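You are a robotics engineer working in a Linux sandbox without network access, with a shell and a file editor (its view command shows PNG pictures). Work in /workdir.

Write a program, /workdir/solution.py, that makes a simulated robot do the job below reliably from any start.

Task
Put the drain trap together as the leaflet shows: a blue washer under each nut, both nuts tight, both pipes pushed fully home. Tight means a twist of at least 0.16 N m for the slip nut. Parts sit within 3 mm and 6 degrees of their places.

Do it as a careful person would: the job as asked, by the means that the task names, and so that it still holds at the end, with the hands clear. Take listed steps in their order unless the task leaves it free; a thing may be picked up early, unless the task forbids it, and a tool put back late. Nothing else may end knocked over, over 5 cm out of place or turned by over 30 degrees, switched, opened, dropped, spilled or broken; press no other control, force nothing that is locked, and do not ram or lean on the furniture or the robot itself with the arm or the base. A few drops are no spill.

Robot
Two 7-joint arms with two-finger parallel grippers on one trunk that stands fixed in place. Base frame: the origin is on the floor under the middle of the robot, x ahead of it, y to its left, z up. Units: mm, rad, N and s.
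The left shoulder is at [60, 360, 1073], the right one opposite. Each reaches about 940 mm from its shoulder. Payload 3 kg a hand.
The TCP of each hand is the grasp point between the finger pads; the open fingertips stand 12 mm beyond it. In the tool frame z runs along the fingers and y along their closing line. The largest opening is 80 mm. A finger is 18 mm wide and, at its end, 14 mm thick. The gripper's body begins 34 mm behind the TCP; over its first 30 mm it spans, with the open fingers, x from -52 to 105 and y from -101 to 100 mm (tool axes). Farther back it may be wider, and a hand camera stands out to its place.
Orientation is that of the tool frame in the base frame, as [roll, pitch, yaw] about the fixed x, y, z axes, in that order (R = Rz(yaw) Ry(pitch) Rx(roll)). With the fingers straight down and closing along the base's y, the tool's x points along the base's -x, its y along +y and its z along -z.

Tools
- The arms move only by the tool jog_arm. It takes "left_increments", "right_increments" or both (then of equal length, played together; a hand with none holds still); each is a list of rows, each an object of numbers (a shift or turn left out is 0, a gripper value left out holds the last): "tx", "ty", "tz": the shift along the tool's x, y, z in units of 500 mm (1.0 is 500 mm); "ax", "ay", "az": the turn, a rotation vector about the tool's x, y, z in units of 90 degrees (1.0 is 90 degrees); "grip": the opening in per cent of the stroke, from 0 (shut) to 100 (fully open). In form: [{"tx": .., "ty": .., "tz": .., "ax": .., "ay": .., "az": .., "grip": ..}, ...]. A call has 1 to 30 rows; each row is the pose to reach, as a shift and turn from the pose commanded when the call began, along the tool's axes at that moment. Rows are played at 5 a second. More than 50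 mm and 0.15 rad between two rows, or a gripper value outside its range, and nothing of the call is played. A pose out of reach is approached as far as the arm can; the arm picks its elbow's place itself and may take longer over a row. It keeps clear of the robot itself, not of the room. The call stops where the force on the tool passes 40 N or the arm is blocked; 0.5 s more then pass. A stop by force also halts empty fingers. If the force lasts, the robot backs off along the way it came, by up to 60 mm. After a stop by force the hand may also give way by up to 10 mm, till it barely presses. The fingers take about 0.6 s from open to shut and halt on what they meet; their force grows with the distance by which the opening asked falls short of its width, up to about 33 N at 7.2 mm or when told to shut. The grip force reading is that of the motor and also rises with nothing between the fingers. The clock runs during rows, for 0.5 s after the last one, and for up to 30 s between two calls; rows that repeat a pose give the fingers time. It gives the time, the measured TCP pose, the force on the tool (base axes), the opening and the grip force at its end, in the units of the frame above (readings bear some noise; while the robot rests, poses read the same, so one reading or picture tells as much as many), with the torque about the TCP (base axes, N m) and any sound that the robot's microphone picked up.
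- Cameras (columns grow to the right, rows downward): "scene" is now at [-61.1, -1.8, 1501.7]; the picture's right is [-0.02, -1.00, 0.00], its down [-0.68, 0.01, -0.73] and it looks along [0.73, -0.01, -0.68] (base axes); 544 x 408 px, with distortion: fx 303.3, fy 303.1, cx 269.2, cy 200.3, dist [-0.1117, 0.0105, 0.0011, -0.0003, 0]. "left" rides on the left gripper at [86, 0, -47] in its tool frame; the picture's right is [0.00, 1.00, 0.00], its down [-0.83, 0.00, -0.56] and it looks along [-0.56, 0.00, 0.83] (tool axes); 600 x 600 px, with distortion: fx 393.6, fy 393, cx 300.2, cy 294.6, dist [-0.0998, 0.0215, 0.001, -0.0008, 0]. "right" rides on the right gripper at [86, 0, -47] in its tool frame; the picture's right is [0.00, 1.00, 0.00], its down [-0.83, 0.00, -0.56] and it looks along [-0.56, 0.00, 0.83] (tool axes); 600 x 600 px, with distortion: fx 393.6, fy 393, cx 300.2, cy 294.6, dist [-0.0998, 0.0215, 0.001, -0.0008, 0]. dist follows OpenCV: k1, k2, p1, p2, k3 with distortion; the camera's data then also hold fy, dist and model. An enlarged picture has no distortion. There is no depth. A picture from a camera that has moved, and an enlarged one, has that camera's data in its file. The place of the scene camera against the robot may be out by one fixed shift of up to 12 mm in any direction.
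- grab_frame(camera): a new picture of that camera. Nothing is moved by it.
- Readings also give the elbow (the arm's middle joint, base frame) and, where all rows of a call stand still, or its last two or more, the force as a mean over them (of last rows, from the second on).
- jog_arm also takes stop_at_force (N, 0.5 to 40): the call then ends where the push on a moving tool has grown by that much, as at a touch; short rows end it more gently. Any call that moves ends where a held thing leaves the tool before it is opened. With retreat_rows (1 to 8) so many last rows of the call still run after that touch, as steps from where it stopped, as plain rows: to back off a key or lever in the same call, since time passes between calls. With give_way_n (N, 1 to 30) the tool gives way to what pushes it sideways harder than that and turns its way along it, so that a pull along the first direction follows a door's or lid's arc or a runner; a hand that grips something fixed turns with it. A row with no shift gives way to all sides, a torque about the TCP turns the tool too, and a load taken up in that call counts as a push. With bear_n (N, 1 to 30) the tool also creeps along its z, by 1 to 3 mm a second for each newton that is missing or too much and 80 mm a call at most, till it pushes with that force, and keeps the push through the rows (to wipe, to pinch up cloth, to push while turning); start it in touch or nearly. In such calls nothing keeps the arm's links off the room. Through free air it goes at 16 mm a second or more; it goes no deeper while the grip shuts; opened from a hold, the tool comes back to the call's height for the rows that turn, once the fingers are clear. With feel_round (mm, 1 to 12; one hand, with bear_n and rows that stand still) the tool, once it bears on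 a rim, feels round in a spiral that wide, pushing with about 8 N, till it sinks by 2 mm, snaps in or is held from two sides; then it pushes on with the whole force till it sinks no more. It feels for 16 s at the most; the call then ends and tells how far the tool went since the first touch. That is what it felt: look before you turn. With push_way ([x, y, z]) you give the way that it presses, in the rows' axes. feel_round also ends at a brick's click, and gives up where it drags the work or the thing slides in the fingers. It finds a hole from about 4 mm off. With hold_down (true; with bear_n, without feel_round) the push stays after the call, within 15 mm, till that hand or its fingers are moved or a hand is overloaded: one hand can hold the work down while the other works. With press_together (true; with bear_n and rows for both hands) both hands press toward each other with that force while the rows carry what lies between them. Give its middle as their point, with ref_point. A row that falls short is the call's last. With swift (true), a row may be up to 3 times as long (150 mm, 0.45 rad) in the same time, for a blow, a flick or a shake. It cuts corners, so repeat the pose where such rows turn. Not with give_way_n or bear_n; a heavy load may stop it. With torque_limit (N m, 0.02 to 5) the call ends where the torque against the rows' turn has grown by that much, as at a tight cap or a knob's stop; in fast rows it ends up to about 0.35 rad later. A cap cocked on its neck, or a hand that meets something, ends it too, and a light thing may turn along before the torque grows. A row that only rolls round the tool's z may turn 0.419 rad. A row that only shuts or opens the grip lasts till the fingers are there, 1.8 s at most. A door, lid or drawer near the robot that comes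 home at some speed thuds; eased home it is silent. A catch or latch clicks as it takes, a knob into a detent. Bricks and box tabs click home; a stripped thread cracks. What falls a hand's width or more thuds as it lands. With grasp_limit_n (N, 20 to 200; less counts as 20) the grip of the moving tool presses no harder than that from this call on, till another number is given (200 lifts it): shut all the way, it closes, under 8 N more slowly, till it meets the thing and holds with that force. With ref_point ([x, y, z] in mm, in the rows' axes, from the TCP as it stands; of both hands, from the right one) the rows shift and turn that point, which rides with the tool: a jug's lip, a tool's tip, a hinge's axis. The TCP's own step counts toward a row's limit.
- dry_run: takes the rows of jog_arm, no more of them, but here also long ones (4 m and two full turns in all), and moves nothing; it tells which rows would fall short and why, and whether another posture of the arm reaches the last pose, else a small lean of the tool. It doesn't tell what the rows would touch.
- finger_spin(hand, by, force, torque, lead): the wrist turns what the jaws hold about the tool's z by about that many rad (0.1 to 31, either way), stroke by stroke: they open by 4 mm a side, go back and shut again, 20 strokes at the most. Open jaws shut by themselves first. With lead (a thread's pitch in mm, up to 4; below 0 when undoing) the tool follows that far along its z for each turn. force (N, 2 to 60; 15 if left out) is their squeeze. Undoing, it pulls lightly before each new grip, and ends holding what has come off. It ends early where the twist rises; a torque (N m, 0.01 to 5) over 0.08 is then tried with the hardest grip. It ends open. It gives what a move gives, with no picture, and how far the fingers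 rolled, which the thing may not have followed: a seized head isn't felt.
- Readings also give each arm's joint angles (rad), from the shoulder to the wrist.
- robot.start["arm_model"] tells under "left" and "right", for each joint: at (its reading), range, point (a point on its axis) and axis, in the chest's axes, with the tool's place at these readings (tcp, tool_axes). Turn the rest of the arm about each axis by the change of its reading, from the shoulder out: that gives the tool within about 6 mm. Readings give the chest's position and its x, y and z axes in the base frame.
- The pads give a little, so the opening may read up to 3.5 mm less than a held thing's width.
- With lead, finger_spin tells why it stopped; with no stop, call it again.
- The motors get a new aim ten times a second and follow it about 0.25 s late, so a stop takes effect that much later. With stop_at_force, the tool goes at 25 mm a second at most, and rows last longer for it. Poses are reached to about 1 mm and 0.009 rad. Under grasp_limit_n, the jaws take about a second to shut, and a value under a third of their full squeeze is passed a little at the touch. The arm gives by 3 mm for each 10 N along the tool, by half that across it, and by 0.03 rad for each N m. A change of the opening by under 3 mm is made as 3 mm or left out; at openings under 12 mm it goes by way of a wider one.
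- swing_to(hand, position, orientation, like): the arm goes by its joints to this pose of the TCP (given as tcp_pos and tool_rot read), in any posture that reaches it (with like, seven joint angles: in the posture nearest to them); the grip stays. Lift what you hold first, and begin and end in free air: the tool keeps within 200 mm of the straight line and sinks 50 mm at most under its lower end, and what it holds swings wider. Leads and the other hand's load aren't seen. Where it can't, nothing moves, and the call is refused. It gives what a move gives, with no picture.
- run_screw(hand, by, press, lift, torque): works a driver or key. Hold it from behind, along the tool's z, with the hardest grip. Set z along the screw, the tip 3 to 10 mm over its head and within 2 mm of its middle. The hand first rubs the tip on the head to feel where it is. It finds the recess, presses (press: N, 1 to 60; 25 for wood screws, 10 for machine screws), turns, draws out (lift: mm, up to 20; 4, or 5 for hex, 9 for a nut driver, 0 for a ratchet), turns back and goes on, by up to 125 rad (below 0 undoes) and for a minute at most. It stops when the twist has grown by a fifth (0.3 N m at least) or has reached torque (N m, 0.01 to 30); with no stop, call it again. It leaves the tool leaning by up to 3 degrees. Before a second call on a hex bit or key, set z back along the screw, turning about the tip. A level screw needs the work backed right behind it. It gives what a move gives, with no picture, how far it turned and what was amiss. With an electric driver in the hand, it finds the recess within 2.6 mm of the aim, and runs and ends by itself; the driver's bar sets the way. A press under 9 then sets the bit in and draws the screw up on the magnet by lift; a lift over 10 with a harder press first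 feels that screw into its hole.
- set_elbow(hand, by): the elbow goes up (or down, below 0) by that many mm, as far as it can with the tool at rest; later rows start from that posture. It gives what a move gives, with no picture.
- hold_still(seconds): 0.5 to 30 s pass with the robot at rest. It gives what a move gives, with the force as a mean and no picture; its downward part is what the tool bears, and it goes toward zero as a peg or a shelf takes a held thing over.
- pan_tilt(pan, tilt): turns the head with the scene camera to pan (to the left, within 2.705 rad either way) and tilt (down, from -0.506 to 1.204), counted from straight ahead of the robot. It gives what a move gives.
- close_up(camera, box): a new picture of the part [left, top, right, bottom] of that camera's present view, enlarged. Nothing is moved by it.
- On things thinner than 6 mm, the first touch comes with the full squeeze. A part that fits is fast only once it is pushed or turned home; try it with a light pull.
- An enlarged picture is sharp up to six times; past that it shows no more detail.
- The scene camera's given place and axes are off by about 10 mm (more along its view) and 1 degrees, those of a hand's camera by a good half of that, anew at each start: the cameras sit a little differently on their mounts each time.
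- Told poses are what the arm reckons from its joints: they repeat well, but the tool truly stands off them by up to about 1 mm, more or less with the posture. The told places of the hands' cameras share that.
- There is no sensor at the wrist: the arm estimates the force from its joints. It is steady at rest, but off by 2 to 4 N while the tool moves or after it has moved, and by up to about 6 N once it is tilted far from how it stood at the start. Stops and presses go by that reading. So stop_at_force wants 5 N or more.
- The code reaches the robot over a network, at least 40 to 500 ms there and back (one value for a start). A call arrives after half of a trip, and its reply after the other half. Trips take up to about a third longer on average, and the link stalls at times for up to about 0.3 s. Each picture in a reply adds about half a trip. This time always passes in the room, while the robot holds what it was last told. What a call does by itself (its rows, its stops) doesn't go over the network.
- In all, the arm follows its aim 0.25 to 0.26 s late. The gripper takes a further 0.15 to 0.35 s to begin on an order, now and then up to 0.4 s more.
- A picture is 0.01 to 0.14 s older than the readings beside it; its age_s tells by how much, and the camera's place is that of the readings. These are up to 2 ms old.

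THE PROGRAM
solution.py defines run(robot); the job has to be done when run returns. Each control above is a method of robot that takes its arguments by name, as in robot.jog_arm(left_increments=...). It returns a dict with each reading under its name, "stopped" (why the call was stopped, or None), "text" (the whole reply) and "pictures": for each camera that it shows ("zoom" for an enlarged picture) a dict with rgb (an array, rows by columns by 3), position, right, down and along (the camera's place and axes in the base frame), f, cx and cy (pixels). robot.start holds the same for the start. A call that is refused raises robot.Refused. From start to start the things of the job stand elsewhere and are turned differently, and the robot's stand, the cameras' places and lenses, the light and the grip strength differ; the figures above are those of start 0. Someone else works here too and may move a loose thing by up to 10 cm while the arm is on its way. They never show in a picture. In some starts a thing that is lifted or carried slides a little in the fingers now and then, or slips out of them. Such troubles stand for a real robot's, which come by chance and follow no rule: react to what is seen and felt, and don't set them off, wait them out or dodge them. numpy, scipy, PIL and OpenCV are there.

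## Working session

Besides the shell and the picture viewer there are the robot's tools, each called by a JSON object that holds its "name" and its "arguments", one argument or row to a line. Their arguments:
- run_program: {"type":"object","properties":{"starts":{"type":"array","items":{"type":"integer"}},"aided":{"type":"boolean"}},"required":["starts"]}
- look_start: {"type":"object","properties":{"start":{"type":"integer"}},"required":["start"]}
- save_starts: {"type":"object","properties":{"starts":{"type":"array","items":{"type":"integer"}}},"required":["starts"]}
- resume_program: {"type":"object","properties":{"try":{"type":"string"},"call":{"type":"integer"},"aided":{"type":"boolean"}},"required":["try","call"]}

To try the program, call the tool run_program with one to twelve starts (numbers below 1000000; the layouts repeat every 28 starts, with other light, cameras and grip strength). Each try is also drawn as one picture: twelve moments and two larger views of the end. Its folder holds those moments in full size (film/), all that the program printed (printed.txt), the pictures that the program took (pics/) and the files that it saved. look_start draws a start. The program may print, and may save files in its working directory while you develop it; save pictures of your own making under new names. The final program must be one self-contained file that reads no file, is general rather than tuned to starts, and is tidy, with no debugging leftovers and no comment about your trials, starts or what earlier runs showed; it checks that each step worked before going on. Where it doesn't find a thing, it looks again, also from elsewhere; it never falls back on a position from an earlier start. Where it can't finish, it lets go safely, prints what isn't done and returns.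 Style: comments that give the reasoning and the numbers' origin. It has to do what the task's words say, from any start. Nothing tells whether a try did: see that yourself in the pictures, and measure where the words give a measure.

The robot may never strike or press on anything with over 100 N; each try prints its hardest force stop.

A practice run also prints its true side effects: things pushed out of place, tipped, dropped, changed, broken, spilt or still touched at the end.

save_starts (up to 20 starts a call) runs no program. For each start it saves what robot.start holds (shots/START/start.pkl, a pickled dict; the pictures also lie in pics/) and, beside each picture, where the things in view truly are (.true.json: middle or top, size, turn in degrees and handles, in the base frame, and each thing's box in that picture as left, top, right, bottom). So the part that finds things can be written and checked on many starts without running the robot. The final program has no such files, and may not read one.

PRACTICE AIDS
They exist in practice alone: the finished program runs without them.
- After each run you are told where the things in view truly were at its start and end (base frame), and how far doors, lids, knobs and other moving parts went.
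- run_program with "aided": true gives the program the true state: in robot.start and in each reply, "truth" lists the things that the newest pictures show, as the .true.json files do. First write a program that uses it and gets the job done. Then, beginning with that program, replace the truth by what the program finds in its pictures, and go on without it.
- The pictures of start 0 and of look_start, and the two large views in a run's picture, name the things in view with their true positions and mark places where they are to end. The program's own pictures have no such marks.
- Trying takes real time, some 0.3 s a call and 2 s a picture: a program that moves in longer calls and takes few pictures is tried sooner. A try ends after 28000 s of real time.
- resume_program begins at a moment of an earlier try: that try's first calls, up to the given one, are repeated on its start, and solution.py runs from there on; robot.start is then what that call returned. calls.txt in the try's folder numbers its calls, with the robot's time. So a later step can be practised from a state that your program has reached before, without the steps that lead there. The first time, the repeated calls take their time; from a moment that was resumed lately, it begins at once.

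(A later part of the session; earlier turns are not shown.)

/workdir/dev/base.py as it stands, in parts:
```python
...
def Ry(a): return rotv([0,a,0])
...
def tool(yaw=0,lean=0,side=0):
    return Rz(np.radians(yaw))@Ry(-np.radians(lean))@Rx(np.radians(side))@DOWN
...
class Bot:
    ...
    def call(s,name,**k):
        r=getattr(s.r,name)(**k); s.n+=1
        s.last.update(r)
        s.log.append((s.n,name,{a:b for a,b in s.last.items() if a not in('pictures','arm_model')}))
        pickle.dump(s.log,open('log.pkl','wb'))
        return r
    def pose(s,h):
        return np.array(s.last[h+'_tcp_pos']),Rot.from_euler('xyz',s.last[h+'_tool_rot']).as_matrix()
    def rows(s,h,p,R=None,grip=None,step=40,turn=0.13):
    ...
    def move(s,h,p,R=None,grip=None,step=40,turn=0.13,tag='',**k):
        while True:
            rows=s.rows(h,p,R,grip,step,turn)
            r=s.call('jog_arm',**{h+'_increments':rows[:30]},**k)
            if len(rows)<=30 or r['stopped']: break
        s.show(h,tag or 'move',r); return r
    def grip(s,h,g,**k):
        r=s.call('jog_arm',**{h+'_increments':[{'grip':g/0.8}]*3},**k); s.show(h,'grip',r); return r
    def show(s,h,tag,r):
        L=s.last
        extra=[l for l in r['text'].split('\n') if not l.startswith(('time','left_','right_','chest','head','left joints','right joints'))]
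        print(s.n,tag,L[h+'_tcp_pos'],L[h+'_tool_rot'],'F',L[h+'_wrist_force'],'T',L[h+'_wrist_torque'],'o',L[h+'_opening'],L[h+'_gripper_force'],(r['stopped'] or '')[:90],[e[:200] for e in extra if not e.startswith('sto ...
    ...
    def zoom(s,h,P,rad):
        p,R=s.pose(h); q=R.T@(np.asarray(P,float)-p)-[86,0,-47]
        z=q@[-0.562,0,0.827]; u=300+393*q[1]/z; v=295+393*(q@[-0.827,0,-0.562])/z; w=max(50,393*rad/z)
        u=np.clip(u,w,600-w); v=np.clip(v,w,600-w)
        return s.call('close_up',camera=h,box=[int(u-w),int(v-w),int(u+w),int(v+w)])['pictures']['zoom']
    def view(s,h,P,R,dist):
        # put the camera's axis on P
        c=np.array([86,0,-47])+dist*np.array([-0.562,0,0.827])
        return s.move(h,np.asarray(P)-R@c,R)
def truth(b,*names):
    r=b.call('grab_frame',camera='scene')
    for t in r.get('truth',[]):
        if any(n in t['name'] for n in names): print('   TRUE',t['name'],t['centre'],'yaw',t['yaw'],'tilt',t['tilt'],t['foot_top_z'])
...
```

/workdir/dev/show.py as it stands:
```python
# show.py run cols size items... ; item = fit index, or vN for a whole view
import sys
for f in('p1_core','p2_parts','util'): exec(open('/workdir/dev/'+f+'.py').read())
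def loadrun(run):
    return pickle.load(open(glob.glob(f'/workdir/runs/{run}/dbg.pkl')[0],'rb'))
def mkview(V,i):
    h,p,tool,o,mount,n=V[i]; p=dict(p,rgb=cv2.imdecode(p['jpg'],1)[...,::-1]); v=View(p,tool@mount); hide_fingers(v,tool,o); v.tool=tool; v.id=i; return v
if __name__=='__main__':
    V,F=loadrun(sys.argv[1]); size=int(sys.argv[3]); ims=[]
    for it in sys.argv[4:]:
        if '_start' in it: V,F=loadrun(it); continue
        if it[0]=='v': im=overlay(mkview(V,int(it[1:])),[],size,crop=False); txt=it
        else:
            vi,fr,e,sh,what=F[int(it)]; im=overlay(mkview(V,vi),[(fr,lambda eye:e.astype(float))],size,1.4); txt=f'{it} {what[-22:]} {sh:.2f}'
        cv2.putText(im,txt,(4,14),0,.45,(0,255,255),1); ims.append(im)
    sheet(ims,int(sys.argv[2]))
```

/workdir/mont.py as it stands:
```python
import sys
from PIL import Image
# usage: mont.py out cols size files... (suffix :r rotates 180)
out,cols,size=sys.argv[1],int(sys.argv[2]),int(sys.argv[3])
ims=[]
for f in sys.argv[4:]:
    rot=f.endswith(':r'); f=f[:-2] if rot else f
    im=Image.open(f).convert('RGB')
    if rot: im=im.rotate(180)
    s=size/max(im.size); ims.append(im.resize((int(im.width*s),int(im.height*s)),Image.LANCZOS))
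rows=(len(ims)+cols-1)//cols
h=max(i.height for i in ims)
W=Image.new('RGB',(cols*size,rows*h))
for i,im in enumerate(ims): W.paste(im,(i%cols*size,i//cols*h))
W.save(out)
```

```bash
cd /workdir/dev; L=../runs/013_start4/log.txt; grep -E "seat|cannot|END" $L; grep -E "tighten" $L | grep -E "torque|seconds|feel" | cut -c1-200; grep -E "insert/(feel|grip)" -A2 $L | cut -c1-200 | tail -52
```

```text
seat blue washer low [ 0.11  0.42 -1.32] 1.7970964853666231
seat blue washer high [ 0.79  1.11 -1.2 ] 1.6298531364594735
seat slip nut low [-1.37 -1.52  8.89] 0.1320770948148801
seat slip nut high [-0.52 -1.82  8.52] 0.026692838638389914
seat tailpiece high [ 0.01  0.04 -0.36] 0.06923550536328643
seat outlet elbow low [-0.35 -0.56 -3.05] 1.9955131160679294
seat red washer high [-0.53  0.14 -0.22] 0.05544046756841347
END real 682 cpu 49
  89 155.2 tighten/feel l {'stop_at_force': 7.0} [793.5, 68.8, 894.4] y60.3 t4.7 F [-1.1, -2.7, 2.1] T [0.26, -0.11, 0.13] o 67.9 0.1  
  91 161.3 tighten l {'torque_limit': 0.45} [792.9, 69.0, 893.7] y-60.2 t4.9 F [-0.8, -2.4, 2.6] T [0.12, 0.15, 0.04] o 58.7 30.1  
  95 173.5 tighten l {'torque_limit': 0.45} [793.1, 68.8, 892.8] y-60.1 t4.8 F [-0.9, -2.5, 0.8] T [0.05, -0.13, -0.04] o 58.3 29.5  
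  99 185.1 tighten l {'torque_limit': 0.45} [792.1, 69.3, 892.6] y-60.1 t4.8 F [-1.5, -2.2, 2.8] T [0.27, -0.14, 0.11] o 57.8 30.0  
  103 197.3 tighten l {'torque_limit': 0.45} [793.5, 68.6, 891.1] y-59.7 t4.7 F [-1.4, -1.2, 1.2] T [0.05, 0.09, -0.05] o 58.7 30.1  
  107 208.8 tighten l {'torque_limit': 0.45} [792.3, 69.4, 890.0] y-59.8 t5.1 F [-1.3, -1.6, -0.5] T [-0.05, 0.07, 0.01] o 58.7 29.7  
  111 220.8 tighten l {'torque_limit': 0.45} [792.9, 68.9, 889.2] y-59.8 t4.7 F [-1.3, -1.7, 0.2] T [-0.06, -0.2, 0.04] o 58.0 29.8  
  115 232.3 tighten l {'torque_limit': 0.45} [792.9, 69.3, 889.4] y-60.3 t4.9 F [-1.5, -0.7, 3.4] T [-0.08, -0.06, -0.07] o 58.5 29.3  
  119 246.2 tighten l {'torque_limit': 0.45} [792.6, 69.3, 887.9] y-59.7 t5.0 F [-1.8, -0.9, -0.3] T [0.06, -0.15, 0.12] o 58.5 29.6  
  123 260.0 tighten l {'torque_limit': 0.45} [792.4, 68.3, 887.2] y-59.6 t4.5 F [-3.2, -1.2, 2.7] T [0.06, 0.04, 0.2] o 58.0 30.4  
  127 269.6 tighten l {'torque_limit': 0.45} [793.6, 69.1, 886.9] y51.9 t5.1 F [-1.7, 0.3, 0.5] T [0.09, -0.21, -0.07] o 58.0 28.7 STOP stopped in row 3 (left hand): the torque grew by the amount aske
  128 271.2 tighten l {'seconds': 1} [793.6, 69.1, 886.9] y51.9 t5.0 F [-1.6, 0.1, 0.6] T [0.09, -0.2, -0.09] o 58.0 29.2  
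  130 274.2 tighten l {'seconds': 1} [793.6, 69.2, 886.9] y51.9 t5.0 F [-1.8, -0.4, 0.6] T [0.07, -0.15, -0.08] o 67.9 0.1  
  133 278.5 tighten l {'torque_limit': 0.45} [793.3, 69.8, 887.1] y51.8 t5.0 F [-1.2, -1.2, 0.4] T [0.07, -0.25, -0.12] o 58.0 27.9 STOP stopped in row 3 (left hand): the torque grew by the amount ask
  134 280.1 tighten l {'seconds': 1} [793.4, 70.1, 887.2] y51.9 t5.0 F [-1.5, -1.4, 0.3] T [0.02, -0.25, -0.15] o 58.0 28.1  
  136 283.1 tighten l {'seconds': 1} [793.4, 70.1, 887.2] y51.9 t5.0 F [-2.1, -1.4, 0.3] T [0.11, -0.22, -0.1] o 67.9 0.0  
  168 331.2 tighten/feel l {'stop_at_force': 7.0} [792.2, 158.8, 918.1] y50.0 t0.1 F [-0.9, -0.7, 1.5] T [-0.04, 0.11, 0.0] o 68.4 0.1  
  170 337.3 tighten l {'torque_limit': 0.45} [792.9, 158.9, 917.5] y-69.7 t0.1 F [-1.6, 0.5, 2.9] T [-0.06, -0.09, 0.09] o 58.0 29.5  
  174 349.3 tighten l {'torque_limit': 0.45} [793.2, 159.5, 916.3] y-69.6 t0.1 F [-0.7, -0.7, 3.1] T [0.06, -0.03, 0.0] o 58.7 30.1  
  178 362.5 tighten l {'torque_limit': 0.45} [792.6, 160.0, 915.9] y-70.0 t0.4 F [-0.8, -0.6, 1.9] T [-0.05, 0.03, -0.07] o 58.9 29.8  
  182 374.7 tighten l {'torque_limit': 0.45} [792.2, 159.5, 914.9] y-70.2 t0.1 F [-0.8, -0.6, 1.2] T [0.06, -0.04, -0.13] o 58.1 30.0  
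  186 386.3 tighten l {'torque_limit': 0.45} [792.1, 158.9, 913.8] y-69.5 t0.2 F [0.1, -0.7, -0.6] T [0.01, 0.05, -0.14] o 58.7 30.2  
  190 397.6 tighten l {'torque_limit': 0.45} [792.2, 159.2, 913.3] y-70.0 t0.2 F [-0.5, -0.4, 3.0] T [-0.18, -0.07, -0.05] o 58.9 29.3  
  194 409.2 tighten l {'torque_limit': 0.45} [792.2, 158.8, 912.8] y-70.0 t0.4 F [-0.1, -1.0, 2.4] T [0.04, -0.03, -0.04] o 58.1 29.7  
  198 423.0 tighten l {'torque_limit': 0.45} [792.6, 159.3, 912.0] y-69.8 t0.3 F [0.5, -0.2, 2.6] T [0.03, 0.09, 0.03] o 58.5 30.2  
  202 437.8 tighten l {'torque_limit': 0.45} [793.3, 159.3, 910.9] y-69.5 t0.3 F [1.9, -1.6, -0.5] T [0.13, -0.31, 0.11] o 58.9 30.0  
  206 446.3 tighten l {'torque_limit': 0.45} [792.8, 159.8, 910.8] y44.8 t0.3 F [-2.1, -1.0, 0.5] T [0.08, 0.0, -0.23] o 58.9 30.0 STOP stopped in row 3 (left hand): the torque grew by the amount aske
  207 447.9 tighten l {'seconds': 1} [792.8, 159.8, 910.8] y44.8 t0.3 F [-2.8, -0.9, -0.2] T [0.1, 0.04, -0.26] o 58.9 29.7  
  209 451.1 tighten l {'seconds': 1} [792.8, 159.4, 911.4] y45.3 t0.5 F [-0.4, -1.2, 0.9] T [0.0, -0.04, -0.14] o 67.9 0.0  
  212 455.5 tighten l {'torque_limit': 0.45} [793.1, 159.0, 910.6] y46.9 t0.3 F [0.5, -0.4, -0.1] T [0.0, 0.3, -0.08] o 58.7 29.8 STOP stopped in row 3 (left hand): the torque grew by the amount asked
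  213 457.1 tighten l {'seconds': 1} [793.2, 159.0, 910.6] y46.9 t0.3 F [0.2, -0.3, 0.1] T [0.01, 0.34, -0.12] o 58.7 30.0  
  215 460.1 tighten l {'seconds': 1} [793.3, 159.0, 910.9] y46.9 t0.3 F [1.0, -0.2, 0.0] T [-0.05, 0.26, -0.05] o 68.6 0.0  
  38 78.5 insert/move l  [793.0, 69.3, 934.0] y-39.6 t4.1 F [-1.2, 0.0, -0.3] T [0.0, -0.16, -0.03] o 54.4 0.0  
--
  59 105.8 insert/feel l {'stop_at_force': 7.0} [793.5, 159.9, 918.5] y-19.9 t1.0 F [-0.2, -1.0, 1.3] T [0.14, 0.06, -0.11] o 44.8 29.5 STOP stopped in row 6 (left hand): the force on the tool changed
      TRUE slip washer [793.0, 70.0, 877.0] yaw -117.0 tilt 0 [873.0, 881.0]
      TRUE slip washer [793.0, 162.0, 911.0] yaw -82.0 tilt 1 [906.0, 915.0]
  60 107.4 insert/grip l  [793.5, 159.9, 918.4] y-19.9 t1.0 F [0.0, -1.3, 0.3] T [0.13, 0.1, -0.14] o 53.8 0.1  
      TRUE slip washer [793.0, 160.0, 907.0] yaw -82.0 tilt 0 [903.0, 911.0]
  61 109.2 insert/move l  [793.8, 160.1, 968.5] y-19.9 t1.0 F [-0.2, -0.8, -0.6] T [0.07, -0.07, -0.01] o 53.8 0.1  
--
  82 140.5 insert/feel l {'stop_at_force': 7.0} [792.4, 68.6, 887.4] y-49.9 t5.0 F [-0.5, -0.8, 1.8] T [0.0, 0.11, -0.08] o 58.9 29.8 STOP stopped in row 10 (left hand): the force on the tool changed 
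      TRUE slip nut [793.0, 69.0, 881.0] yaw 63.0 tilt 0 [871.0, 891.0]
  83 141.9 insert/grip l  [792.5, 69.0, 887.5] y-49.9 t5.4 F [-0.5, -0.8, 1.2] T [0.05, 0.07, -0.03] o 67.9 0.0  
      TRUE slip washer [794.0, 160.0, 907.0] yaw -82.0 tilt 0 [903.0, 911.0]
      TRUE slip nut [793.0, 70.0, 882.0] yaw 63.0 tilt 0 [872.0, 891.0]
--
  159 315.3 insert/feel l {'stop_at_force': 7.0} [792.3, 159.6, 918.1] y-19.6 t10.4 F [-1.3, -1.9, 0.3] T [0.13, -0.09, -0.06] o 58.3 30.1 STOP stopped in row 11 (left hand): the force on the tool cha
      TRUE slip nut [793.0, 160.0, 912.0] yaw -118.0 tilt 0 [902.0, 921.0]
  160 316.9 insert/grip l  [791.0, 159.5, 917.9] y-20.1 t10.4 F [-0.8, -1.5, 0.3] T [0.17, 0.0, -0.04] o 68.4 0.1  
  161 318.7 insert/move l  [791.5, 159.4, 967.3] y-20.1 t10.4 F [-0.3, -0.8, -2.2] T [0.05, 0.0, -0.11] o 68.4 0.0  
    fit 56 view 37 mouth+blue_washer [794.13 158.75 904.13] d [ 1.82 -0.5  -1.49] axis [0. 0.] yaw 0.1 share 0.59
--
  239 494.0 insert/feel l {'stop_at_force': 7.0} [782.8, 163.2, 973.2] y-19.7 t15.3 F [0.9, -1.9, 0.4] T [0.09, -0.04, 0.05] o 37.1 30.0 STOP stopped in row 23 (left hand): the force on the tool chang
      TRUE slip washer [791.0, 71.0, 878.0] yaw -118.0 tilt 1 [873.0, 882.0]
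      TRUE slip washer [790.0, 161.0, 907.0] yaw -83.0 tilt 1 [902.0, 911.0]
--
  240 496.0 insert/feel l {'stop_at_force': 12} [782.6, 163.1, 971.5] y-19.7 t15.4 F [2.2, -1.3, 9.2] T [0.11, 0.18, -0.01] o 37.1 29.6  
      TRUE slip washer [790.0, 71.0, 878.0] yaw -118.0 tilt 1 [873.0, 882.0]
      TRUE slip washer [790.0, 162.0, 907.0] yaw -83.0 tilt 1 [902.0, 911.0]
--
  241 498.5 insert/grip l  [783.0, 163.0, 971.6] y-19.7 t15.2 F [-0.3, -0.9, -0.4] T [0.03, -0.06, -0.06] o 46.1 0.1  
      TRUE slip washer [793.0, 161.0, 907.0] yaw -83.0 tilt 1 [902.0, 911.0]
      TRUE flanged tailpiece [793.0, 162.0, 930.0] yaw 148.0 tilt 1 [875.0, 984.0]
--
  264 536.0 insert/feel r {'stop_at_force': 7.0} [793.5, 8.4, 945.1] y91.5 t19.0 F [-0.9, -0.5, 3.6] T [0.09, -0.02, 0.02] o 36.4 29.2  
      TRUE flanged tailpiece [793.0, 159.0, 930.0] yaw 148.0 tilt 0 [876.0, 984.0]
      TRUE outlet elbow [794.0, 31.0, 904.0] yaw -90.0 tilt 1 [845.0, 963.0]
  265 537.8 insert/feel r {'stop_at_force': 12} [793.5, 7.5, 944.4] y91.6 t19.2 F [-0.9, -2.2, 9.8] T [0.14, 0.05, 0.21] o 36.4 29.1  
      TRUE slip washer [793.0, 69.0, 876.0] yaw -118.0 tilt 1 [872.0, 881.0]
      TRUE slip washer [794.0, 158.0, 908.0] yaw -83.0 tilt 1 [903.0, 912.0]
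--
  266 539.6 insert/grip r  [793.3, 7.5, 944.5] y91.6 t19.2 F [-0.6, -0.4, 1.2] T [-0.04, 0.11, 0.2] o 46.4 0.1  
      TRUE outlet elbow [793.0, 30.0, 902.0] yaw -90.0 tilt 4 [840.0, 964.0]
  267 541.4 insert/move r  [783.9, 8.9, 987.8] y91.6 t18.7 F [-0.6, 0.2, -1.0] T [-0.25, -0.08, -0.02] o 46.4 0.1  
--
  289 577.4 insert/feel l {'stop_at_force': 7.0} [792.1, 160.2, 996.4] y-20.2 t4.9 F [-0.8, -0.3, -0.1] T [0.03, -0.07, 0.03] o 42.7 29.5 STOP stopped in row 10 (left hand): the force on the tool chan
      TRUE flange washer [793.0, 161.0, 984.0] yaw 171.0 tilt 1 [977.0, 991.0]
  290 579.4 insert/feel l {'stop_at_force': 12} [792.5, 159.1, 996.4] y-19.8 t5.3 F [-0.8, -1.3, 0.0] T [0.16, 0.06, -0.07] o 42.7 29.4 STOP stopped in row 7 (left hand): the force on the tool changed
      TRUE flanged tailpiece [793.0, 160.0, 930.0] yaw 149.0 tilt 1 [876.0, 985.0]
      TRUE flange washer [793.0, 160.0, 984.0] yaw 172.0 tilt 1 [977.0, 991.0]
  291 581.0 insert/grip l  [792.4, 159.0, 995.9] y-19.8 t5.3 F [-1.0, -1.4, 0.8] T [0.13, 0.07, -0.07] o 52.6 0.0  
      TRUE flanged tailpiece [792.0, 158.0, 931.0] yaw 150.0 tilt 4 [875.0, 986.0]
      TRUE flange washer [791.0, 156.0, 984.0] yaw 173.0 tilt 0 [977.0, 990.0]
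```

View /workdir/runs/013_start4/film.png

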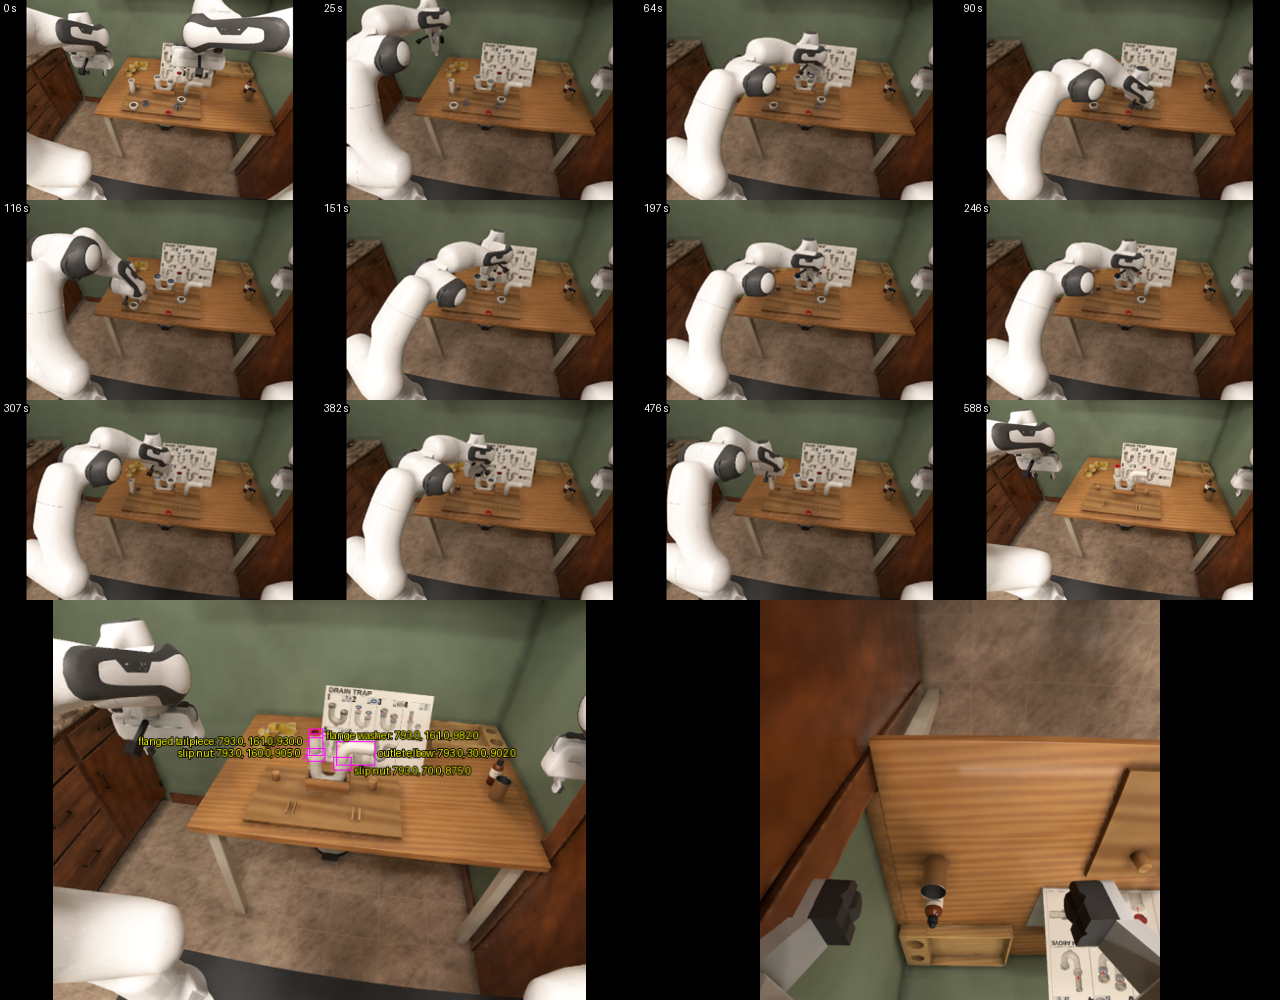

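```bash
cd /workdir/dev; sed -n '262,268p' ../runs/013_start4/calls.txt; grep -A14 "^  267 " ../runs/013_start4/log.txt | cut -c1-200; tail -14 ../runs/013_start4/log.txt | cut -c1-200; ls ../runs/013_start4 ../runs/013_start4/film; ls ../pics; grep -E "^    fit" ../runs/013_start4/log.txt | awk '{print $2,$4,$5,$NF}' | tr '\n' ';' | sed 's/blue_washer/bw/g;s/slip_nut/nut/g;s/mouth/m/g'
```

```text
262 530.0 s jog_arm
263 530.1 s grab_frame
264 536.0 s jog_arm
265 537.8 s jog_arm
266 539.6 s jog_arm
267 541.4 s jog_arm
268 541.5 s grab_frame
  267 541.4 insert/move r  [783.9, 8.9, 987.8] y91.6 t18.7 F [-0.6, 0.2, -1.0] T [-0.25, -0.08, -0.02] o 46.4 0.1  
    fit 86 view 53 mouth+blue_washer+slip_nut [793.64  67.47 879.02] d [ 0.05 -1.13  1.91] axis [0. 0.] yaw 0.1 share 0.94
    fit 87 view 53 outlet_elbow [793.08  67.82 845.57] d [-0.98 -0.37  1.01] axis [ 0.61 -1.9 ] yaw -91.0 share 0.81
seat outlet elbow low [-0.35 -0.56 -3.05] 1.9955131160679294
  270 547.8 travel/park/move r  [459.8, -449.2, 1115.0] y0.0 t0.3 F [-0.3, 0.4, 0.6] T [-0.13, 0.03, 0.11] o 79.9 0.0  
  271 552.6 pick/travel/move l  [601.0, 61.5, 827.7] y-29.1 t5.0 F [-0.4, -0.8, -0.2] T [0.01, 0.06, -0.08] o 59.9 0.0  
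    fit 88 view 54 red_washer [601.56  61.24 758.1 ] d [ 0.15 -0.1  -0.77] axis [-0.04  0.12] yaw 0.7 share 1.00
  273 554.2 pick/settle/move l  [601.2, 61.6, 798.5] y-29.0 t5.0 F [-0.9, -0.6, 0.0] T [-0.06, -0.08, -0.16] o 59.9 0.1  
    fit 89 view 55 red_washer [601.62  61.13 757.65] d [ 0.07 -0.12 -0.46] axis [-0.1  0.2] yaw 0.7 share 0.99
  275 557.1 pick/feel l {'stop_at_force': 7.0} [601.3, 61.6, 776.5] y-29.5 t5.0 F [-0.4, -1.5, 0.8] T [0.16, -0.09, 0.03] o 59.9 0.1  
  276 559.2 pick/grip l  [601.3, 61.6, 776.6] y-29.5 t5.0 F [-0.2, -1.2, 0.8] T [0.11, -0.07, 0.0] o 42.7 29.7  
      TRUE flange washer [602.0, 62.0, 765.0] yaw 162.0 tilt 0 [758.0, 771.0]
  277 561.2 pick/move l  [601.0, 61.7, 816.5] y-29.5 t5.0 F [-0.8, 0.0, -2.8] T [-0.07, -0.05, -0.03] o 42.7 29.7  
      TRUE flange washer [602.0, 62.0, 804.0] yaw 162.0 tilt 0 [798.0, 811.0]
    fit 90 view 56 red_washer [601.59  61.3  797.36] d [ 0.08 -0.08 -0.62] axis [-0.19  0.2 ] yaw 0.5 share 0.77
  290 579.4 insert/feel l {'stop_at_force': 12} [792.5, 159.1, 996.4] y-19.8 t5.3 F [-0.8, -1.3, 0.0] T [0.16, 0.06, -0.07] o 42.7 29.4 STOP stopped in row 7 (left hand): the force on the tool changed
      TRUE flanged tailpiece [793.0, 160.0, 930.0] yaw 149.0 tilt 1 [876.0, 985.0]
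      TRUE flange washer [793.0, 160.0, 984.0] yaw 172.0 tilt 1 [977.0, 991.0]
  291 581.0 insert/grip l  [792.4, 159.0, 995.9] y-19.8 t5.3 F [-1.0, -1.4, 0.8] T [0.13, 0.07, -0.07] o 52.6 0.0  
      TRUE flanged tailpiece [792.0, 158.0, 931.0] yaw 150.0 tilt 4 [875.0, 986.0]
      TRUE flange washer [791.0, 156.0, 984.0] yaw 173.0 tilt 0 [977.0, 990.0]
  292 582.8 insert/move l  [792.7, 159.7, 1045.8] y-19.8 t5.3 F [-0.2, -0.8, -0.9] T [0.04, 0.04, -0.14] o 52.6 0.0  
      TRUE flanged tailpiece [793.0, 161.0, 930.0] yaw 150.0 tilt 0 [876.0, 984.0]
      TRUE flange washer [793.0, 161.0, 982.0] yaw 174.0 tilt 0 [975.0, 988.0]
    fit 100 view 60 mouth+blue_washer+slip_nut+tailpiece [792.81 159.06 906.74] d [ 0.24 -0.35  0.53] axis [0. 0.] yaw 0.1 share 0.59
    fit 101 view 60 red_washer [792.94 159.59 975.12] d [-0.32  1.11 -2.06] axis [-0.06 -0.  ] yaw 10.1 share 1.00
seat red washer high [-0.53  0.14 -0.22] 0.05544046756841347
  294 587.7 park/move l  [460.3, 450.1, 1113.2] y-0.1 t0.1 F [-0.4, -1.7, -0.7] T [0.16, -0.15, 0.11] o 79.6 0.0  
END real 682 cpu 49
../runs/013_start4:
calls.txt
dbg.pkl
film
film.png
log.txt
pics
printed.txt
solution.py

../runs/013_start4/film:
00_0s.png
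01_25s.png
02_64s.png
03_90s.png
04_116s.png
05_151s.png
06_197s.png
07_246s.png
08_307s.png
09_382s.png
10_476s.png
11_588s.png
all.png
m.png
0 8 bw 0.93;1 9 bw 0.96;2 10 bw 0.92;3 10 bw 0.93;4 11 bw 0.89;5 11 bw 0.89;6 11 m 0.81;7 12 bw 0.92;8 12 bw 0.92;9 12 m 0.76;10 13 bw 0.89;11 13 bw 0.89;12 14 m 0.46;13 14 bw 0.78;14 15 bw 0.91;15 16 bw 0.94;16 17 bw 0.90;17 17 bw 0.93;18 18 bw 0.89;19 18 bw 0.89;20 18 m 0.79;21 19 bw 0.89;22 19 bw 0.89;23 19 m 0.76;24 20 bw 0.87;25 20 bw 0.87;26 21 m 0.44;27 21 bw 0.90;28 22 nut 0.94;29 23 nut 0.94;30 24 nut 0.83;31 24 nut 0.84;32 25 nut 0.70;33 25 nut 0.70;34 25 m+bw 0.55;35 26 nut 0.70;36 26 nut 0.70;37 26 m+bw 0.63;38 27 nut 0.72;39 27 nut 0.25;40 28 m+bw 0.53;41 28 nut 0.91;42 29 m+bw+nut 0.67;43 30 m+bw+nut 0.71;44 31 nut 0.94;45 32 nut 0.93;46 33 nut 0.89;47 33 nut 0.89;48 34 nut 0.68;49 34 nut 0.23;50 34 m+bw 0.58;51 35 nut 0.78;52 35 nut 0.33;53 35 m+bw 0.59;54 36 nut 0.78;55 36 nut 0.78;56 37 m+bw 0.59;57 37 nut 0.88;58 38 m+bw+nut 0.69;59 39 m+bw+nut 0.72;60 40 tailpiece 0.94;61 41 tailpiece 0.95;62 42 tailpiece 0.53;63 42 tailpiece 0.43;64 43 tailpiece 0.46;65 43 tailpiece 0.42;66 43 m+bw+nut 0.59;67 44 tailpiece 0.44;68 44 tailpiece 0.41;69 44 m+bw+nut 0.68;70 45 tailpiece 0.41;71 45 tailpiece 0.43;72 46 m+bw+nut 0.72;73 46 tailpiece 0.63;74 47 outlet_elbow 0.86;75 48 outlet_elbow 0.76;76 49 outlet_elbow 0.75;77 49 outlet_elbow 0.75;78 50 outlet_elbow 0.84;79 50 outlet_elbow 0.84;80 50 m+bw+nut 0.66;81 51 outlet_elbow 0.88;82 51 outlet_elbow 0.88;83 51 m+bw+nut 0.57;84 52 outlet_elbow 0.88;85 52 outlet_elbow 0.88;86 53 m+bw+nut 0.94;87 53 outlet_elbow 0.81;88 54 red_washer 1.00;89 55 red_washer 0.99;90 56 red_washer 0.77;91 56 red_washer 0.77;92 57 red_washer 0.80;93 57 red_washer 0.80;94 57 m+bw+nut+tailpiece 0.73;95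 58 red_washer 0.86;96 58 red_washer 0.86;97 58 m+bw+nut+tailpiece 0.67;98 59 red_washer 0.89;99 59 red_washer 0.89;100 60 m+bw+nut+tailpiece 0.59;101 60 red_washer 1.00;
```

```bash
cd /workdir/dev; python3 show.py 013_start4 6 300 1 2 6 9 12 13 29 30 34 37 40 41 42 61 62 66 69 70 73 75 80 84 87 97
cat > e7.py <<'E'
def run(robot):
    b=Bot(robot); h='right'
    def hs(): 
        r=b.call('hold_still',seconds=1); b.show(h,'still',r); truth(b,'elbow','tailp','bend')
    b.grip(h,52); hs()
    p,R=b.pose(h)
    b.move(h,p+[0,0,45]); R=Ry(-0.2)@tool(90,0); b.move(h,[793,58,990],R); b.move(h,[792.6,57,937],R,step=8); hs()
    b.grip(h,0); hs(); p,R=b.pose(h)
    for i in range(4):
        r=b.call('jog_arm',right_increments=b.rows(h,b.pose(h)[0]-[0,0,2.5],step=1)); b.show(h,'push',r); hs()
        if b.last[h+'_wrist_force'][2]>27: break
    r=b.call('jog_arm',right_increments=b.rows(h,b.pose(h)[0]+[0,0,2.5*(i+1)],step=2)); hs()
    b.grip(h,52); hs(); b.grip(h,0)
    for i in range(3):
        b.move(h,b.pose(h)[0]+[0,0,2],step=1); hs()
    b.grip(h,52); hs()
    b.move(h,p+[0,0,60]); b.move(h,[640,40,1000],tool(0,30)); b.view(h,[793,50,900],tool(0,50),190); b.zoom(h,[793,50,900],85)
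    b.move(h,[620,0,1000],tool(0,30)); b.view(h,[1050,-36,880],tool(0,25),400); b.zoom(h,[1050,-36,880],230)
    b.move(h,[460,-450,1110],tool(0,0))
    h='left'; R=tool(-20,10); b.move(h,[792.5,159,1110],R,grip=54); b.move(h,[792.5,159,1020],R); b.move(h,[792.5,159,968],R,step=8); b.grip(h,0); hs()
    for i in range(4):
        r=b.call('jog_arm',left_increments=b.rows(h,b.pose(h)[0]-[0,0,2.5],step=1)); b.show(h,'push',r); hs()
        if b.last[h+'_wrist_force'][2]>27: break
    r=b.call('jog_arm',left_increments=b.rows(h,b.pose(h)[0]+[0,0,2.5*(i+1)],step=2)); hs()
    for i in range(3):
        b.move(h,b.pose(h)[0]+[0,0,2],step=1); hs()
    b.grip(h,52); hs()
E
cat base.py e7.py > ../solution.py
```

```text
(no output)
```

View /workdir/pics/m.png

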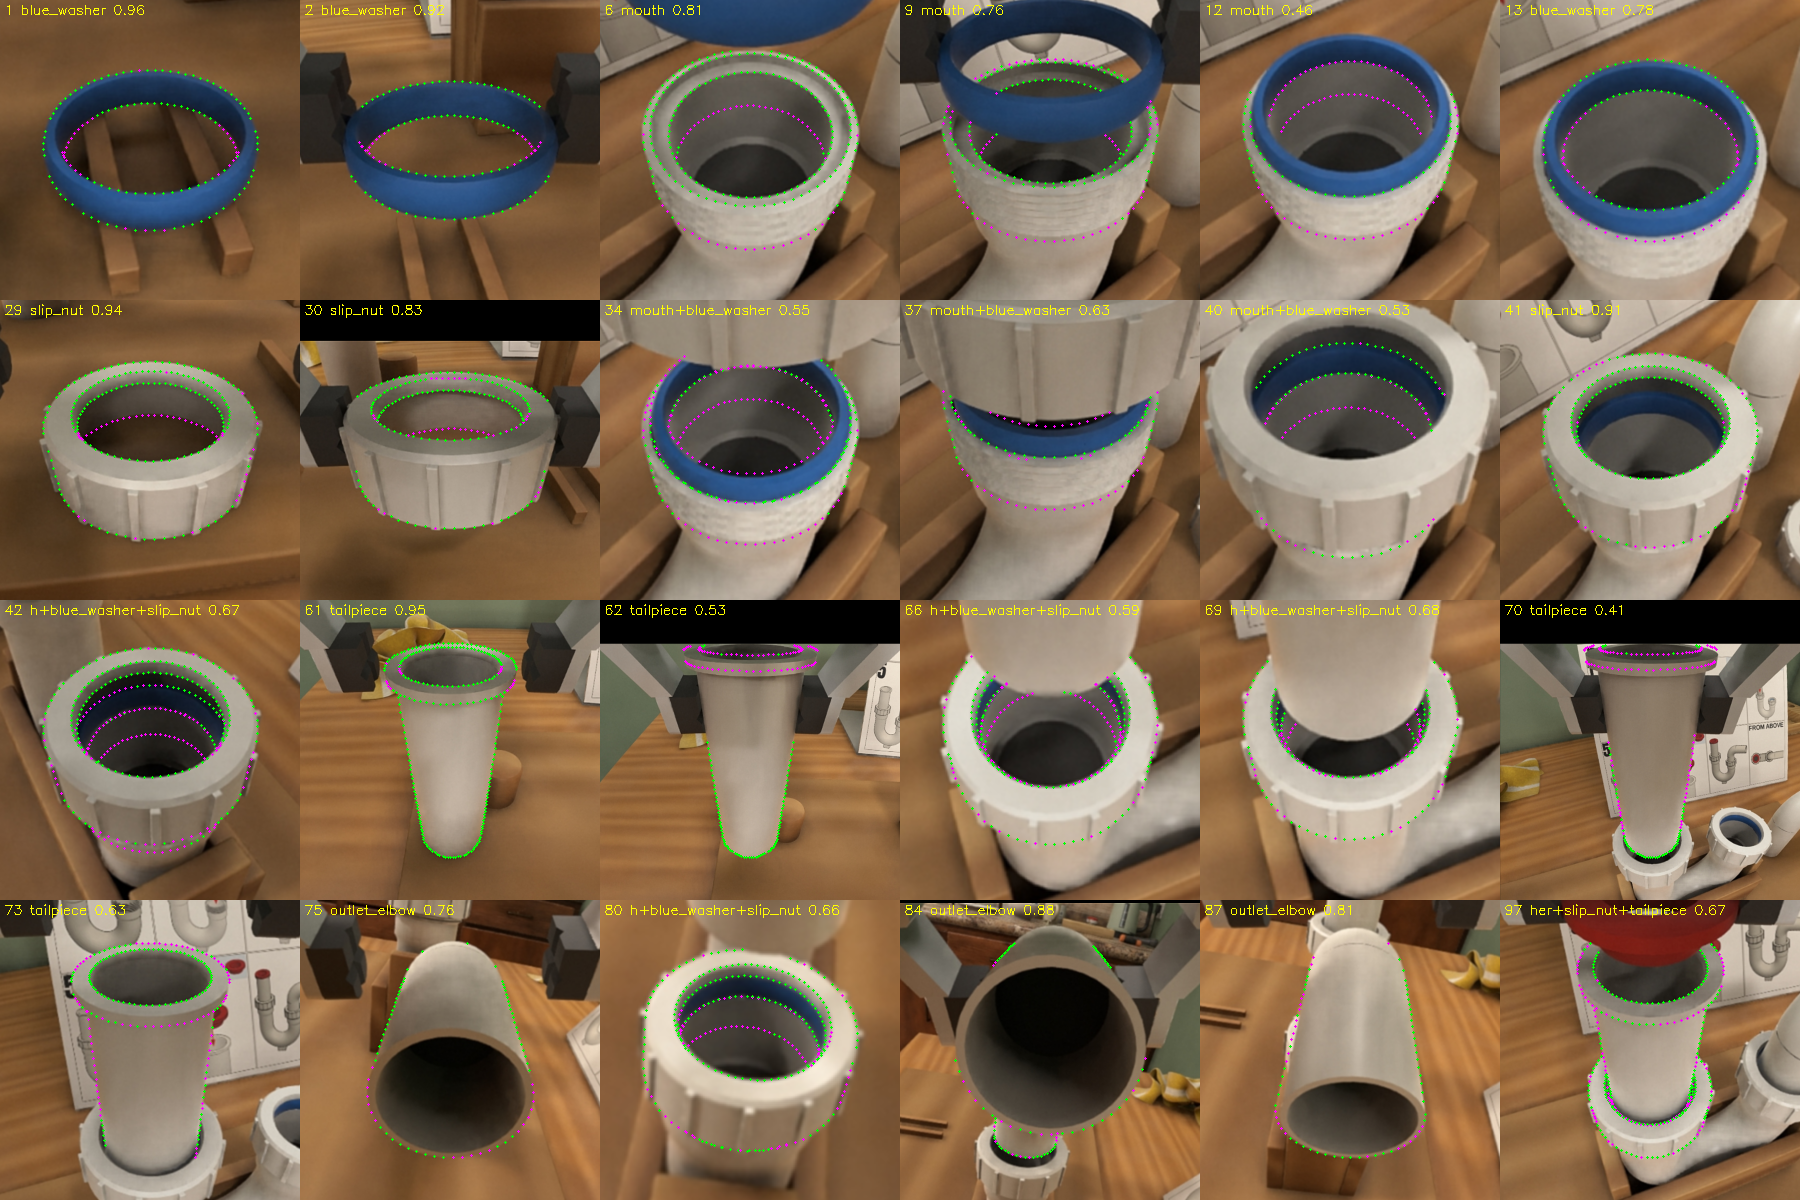

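{"name": "resume_program", "arguments": {
  "try": "runs/013_start4",
  "call": 265,
  "aided": true
}}

```text
start 4: the program ran to its end; ended at 633 s after 83 calls; force stops 0; side effects: none; picture: runs/014_start4/film.png
truly, at the start (base frame, mm): slip washer middle [668.0, 225.0, 770.0], turned -90.0 degrees; slip washer middle [668.0, 5.0, 770.0], turned -90.0 degrees; flanged tailpiece middle [779.0, 346.0, 812.0], turned 169.0 degrees; outlet elbow middle [813.0, -85.0, 815.0], turned -90.0 degrees; flange washer middle [602.0, 62.0, 764.0], turned 162.0 degrees; slip nut middle [631.0, 297.0, 768.0], turned 105.0 degrees; slip nut middle [735.0, -14.0, 768.0], turned -89.0 degrees
truly, at the end (base frame, mm): slip washer middle [793.0, 69.0, 877.0], turned -118.0 degrees; flanged tailpiece middle [793.0, 160.0, 930.0], turned 148.0 degrees; outlet elbow middle [793.0, 29.0, 902.0], turned -90.0 degrees; flange washer middle [602.0, 62.0, 764.0], turned 162.0 degrees; slip nut middle [793.0, 69.0, 875.0], turned 63.0 degrees; slip nut middle [793.0, 159.0, 905.0], turned -118.0 degrees; trap bend middle [793.0, 114.0, 832.0], turned -90.0 degrees; trap board middle [743.0, 115.0, 789.0], turned -90.0 degrees; drain trap leaflet middle [1059.0, -36.0, 873.0], turned -94.0 degrees
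```

```bash
cd /workdir; grep -vE "^[0-9]+ (move|grip)" runs/014_start4/log.txt | awk '!(/TRUE/ && seen[$0]++)' | cut -c1-150; ls runs/014_start4/pics | grep zoom; python3 mont.py pics/m.png 2 800 runs/014_start4/pics/*zoom*.png
```

```text
2 still [793.3, 7.3, 944.1] [-2.953, 0.277, -1.516] F [-0.6, -0.5, 1.3] T [-0.06, 0.1, 0.18] o 52.4 0.1  
   TRUE flanged tailpiece [793.0, 161.0, 930.0] yaw 148.0 tilt 0 [876.0, 984.0]
   TRUE outlet elbow [793.0, 30.0, 902.0] yaw -90.0 tilt 4 [840.0, 964.0]
   TRUE trap bend [793.0, 115.0, 832.0] yaw -90.0 tilt 0 [758.0, 906.0]
7 still [790.2, 53.8, 951.9] [-2.943, 0.016, -1.567] F [-1.0, -1.1, 1.3] T [-0.17, -0.05, 0.05] o 52.4 0.0  
10 still [790.2, 53.9, 952.0] [-2.943, 0.017, -1.567] F [-1.0, -1.2, 1.4] T [-0.14, -0.06, 0.05] o 36.2 30.3  
12 push [789.7, 53.8, 951.3] [-2.941, 0.016, -1.569] F [-0.7, -2.0, 5.1] T [-0.07, -0.14, 0.13] o 36.2 29.9  
13 still [789.8, 53.8, 951.3] [-2.941, 0.017, -1.569] F [-0.8, -2.0, 5.0] T [-0.07, -0.18, 0.14] o 36.0 30.0  
   TRUE flanged tailpiece [793.0, 158.0, 931.0] yaw 148.0 tilt 1 [876.0, 985.0]
   TRUE outlet elbow [793.0, 29.0, 902.0] yaw -90.0 tilt 3 [841.0, 963.0]
   TRUE trap bend [793.0, 114.0, 832.0] yaw -90.0 tilt 1 [757.0, 907.0]
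15 push [790.0, 53.6, 951.0] [-2.941, 0.017, -1.569] F [-1.2, -2.2, 8.6] T [-0.09, -0.1, 0.13] o 36.0 30.1  
16 still [790.0, 53.7, 951.0] [-2.939, 0.017, -1.569] F [-1.1, -2.2, 8.7] T [-0.1, -0.14, 0.13] o 36.0 29.8  
18 push [790.0, 53.7, 951.0] [-2.939, 0.017, -1.569] F [-1.4, -2.5, 11.3] T [-0.14, -0.09, 0.14] o 36.0 29.9  
19 still [790.1, 53.7, 951.0] [-2.939, 0.017, -1.569] F [-1.3, -2.5, 11.3] T [-0.11, -0.12, 0.13] o 36.0 29.8  
21 push [790.1, 53.8, 951.0] [-2.937, 0.017, -1.569] F [-1.6, -2.8, 13.8] T [-0.11, -0.09, 0.15] o 36.0 30.2  
22 still [790.2, 53.9, 951.0] [-2.937, 0.017, -1.569] F [-1.5, -2.6, 13.7] T [-0.13, -0.07, 0.13] o 36.0 29.7  
25 still [790.4, 54.1, 951.3] [-2.943, 0.017, -1.567] F [-0.7, -1.8, 1.5] T [-0.01, -0.18, 0.15] o 36.0 30.0  
   TRUE trap bend [793.0, 115.0, 832.0] yaw -90.0 tilt 1 [757.0, 907.0]
28 still [790.4, 54.1, 951.3] [-2.943, 0.017, -1.567] F [-0.8, -1.7, 1.2] T [-0.02, -0.15, 0.15] o 52.0 0.0  
32 still [789.2, 54.4, 953.6] [-2.943, 0.017, -1.567] F [-1.0, -1.3, 0.2] T [-0.01, -0.04, 0.11] o 36.2 30.0  
   TRUE outlet elbow [792.0, 30.0, 904.0] yaw -91.0 tilt 4 [842.0, 966.0]
   TRUE trap bend [793.0, 115.0, 832.0] yaw -91.0 tilt 0 [758.0, 906.0]
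35 still [789.4, 54.2, 955.4] [-2.943, 0.017, -1.567] F [-1.4, -1.1, 0.3] T [0.02, -0.16, -0.04] o 36.2 29.6  
   TRUE outlet elbow [792.0, 30.0, 906.0] yaw -91.0 tilt 4 [844.0, 968.0]
38 still [789.4, 53.6, 957.4] [-2.943, 0.017, -1.567] F [-1.9, -1.1, -0.4] T [-0.08, -0.2, -0.02] o 36.2 30.3  
   TRUE flanged tailpiece [794.0, 160.0, 930.0] yaw 148.0 tilt 0 [876.0, 984.0]
   TRUE outlet elbow [792.0, 29.0, 908.0] yaw -91.0 tilt 4 [846.0, 970.0]
41 still [789.4, 53.6, 957.4] [-2.943, 0.017, -1.567] F [-1.9, -1.2, 0.0] T [-0.09, -0.2, -0.02] o 52.2 0.0  
   TRUE flanged tailpiece [793.0, 160.0, 930.0] yaw 148.0 tilt 0 [876.0, 984.0]
   TRUE outlet elbow [792.0, 30.0, 902.0] yaw -91.0 tilt 4 [840.0, 964.0]
55 still [792.8, 158.7, 967.6] [3.136, 0.178, 2.787] F [-1.4, -1.1, 0.0] T [-0.03, -0.05, -0.08] o 37.1 30.7  
   TRUE outlet elbow [792.0, 29.0, 902.0] yaw -91.0 tilt 4 [840.0, 964.0]
57 push [793.0, 158.9, 967.5] [3.136, 0.178, 2.787] F [-1.9, -0.7, 3.1] T [-0.02, -0.02, -0.09] o 37.1 29.8  
58 still [793.0, 158.8, 967.5] [3.136, 0.178, 2.787] F [-1.7, -0.8, 2.9] T [-0.02, -0.02, -0.08] o 37.1 30.2  
60 push [793.1, 159.1, 967.4] [3.138, 0.178, 2.787] F [-2.7, -0.2, 7.2] T [-0.07, 0.07, -0.09] o 37.1 30.2  
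61 still [793.2, 159.1, 967.4] [3.138, 0.178, 2.787] F [-2.6, -0.4, 7.3] T [-0.04, 0.1, -0.08] o 37.1 30.4  
   TRUE outlet elbow [792.0, 30.0, 903.0] yaw -91.0 tilt 4 [841.0, 965.0]
63 push [793.2, 159.1, 967.3] [3.138, 0.178, 2.787] F [-3.3, 0.0, 10.2] T [-0.08, 0.16, -0.1] o 37.1 29.9  
64 still [793.3, 159.1, 967.3] [3.14, 0.18, 2.787] F [-3.0, 0.2, 10.1] T [-0.09, 0.15, -0.1] o 37.1 30.1  
   TRUE outlet elbow [793.0, 30.0, 903.0] yaw -90.0 tilt 4 [841.0, 965.0]
   TRUE trap bend [793.0, 115.0, 832.0] yaw -90.0 tilt 0 [757.0, 906.0]
66 push [793.2, 159.2, 967.2] [3.14, 0.182, 2.787] F [-3.9, 0.4, 14.9] T [0.0, 0.14, -0.11] o 37.1 30.4  
67 still [793.2, 159.1, 967.2] [3.14, 0.183, 2.788] F [-3.8, 0.4, 14.5] T [-0.03, 0.11, -0.07] o 37.1 30.1  
70 still [792.7, 158.6, 967.6] [3.135, 0.178, 2.787] F [0.0, -0.3, -0.6] T [-0.08, -0.04, -0.08] o 37.1 30.1  
   TRUE flanged tailpiece [793.0, 159.0, 930.0] yaw 148.0 tilt 0 [876.0, 984.0]
   TRUE outlet elbow [793.0, 29.0, 902.0] yaw -90.0 tilt 4 [840.0, 964.0]
   TRUE trap bend [793.0, 114.0, 832.0] yaw -90.0 tilt 0 [758.0, 906.0]
73 still [792.6, 158.4, 969.5] [3.137, 0.178, 2.788] F [-0.8, -0.7, -2.0] T [0.0, -0.05, -0.09] o 37.1 29.7  
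   TRUE flanged tailpiece [793.0, 159.0, 932.0] yaw 148.0 tilt 0 [878.0, 986.0]
76 still [792.6, 158.4, 971.4] [3.137, 0.178, 2.788] F [-0.3, -0.4, -2.0] T [-0.03, -0.01, -0.14] o 37.1 30.3  
   TRUE flanged tailpiece [793.0, 160.0, 934.0] yaw 148.0 tilt 0 [880.0, 988.0]
79 still [792.5, 158.5, 973.0] [3.137, 0.178, 2.788] F [-0.1, -0.9, -2.0] T [-0.01, 0.08, -0.07] o 37.1 29.7  
   TRUE flanged tailpiece [793.0, 160.0, 936.0] yaw 148.0 tilt 0 [882.0, 990.0]
82 still [792.5, 158.5, 973.0] [3.137, 0.178, 2.788] F [0.1, -1.0, -1.7] T [0.02, 0.09, -0.09] o 52.0 0.0  
354_zoom.json
354_zoom.png
357_zoom.json
357_zoom.png
```

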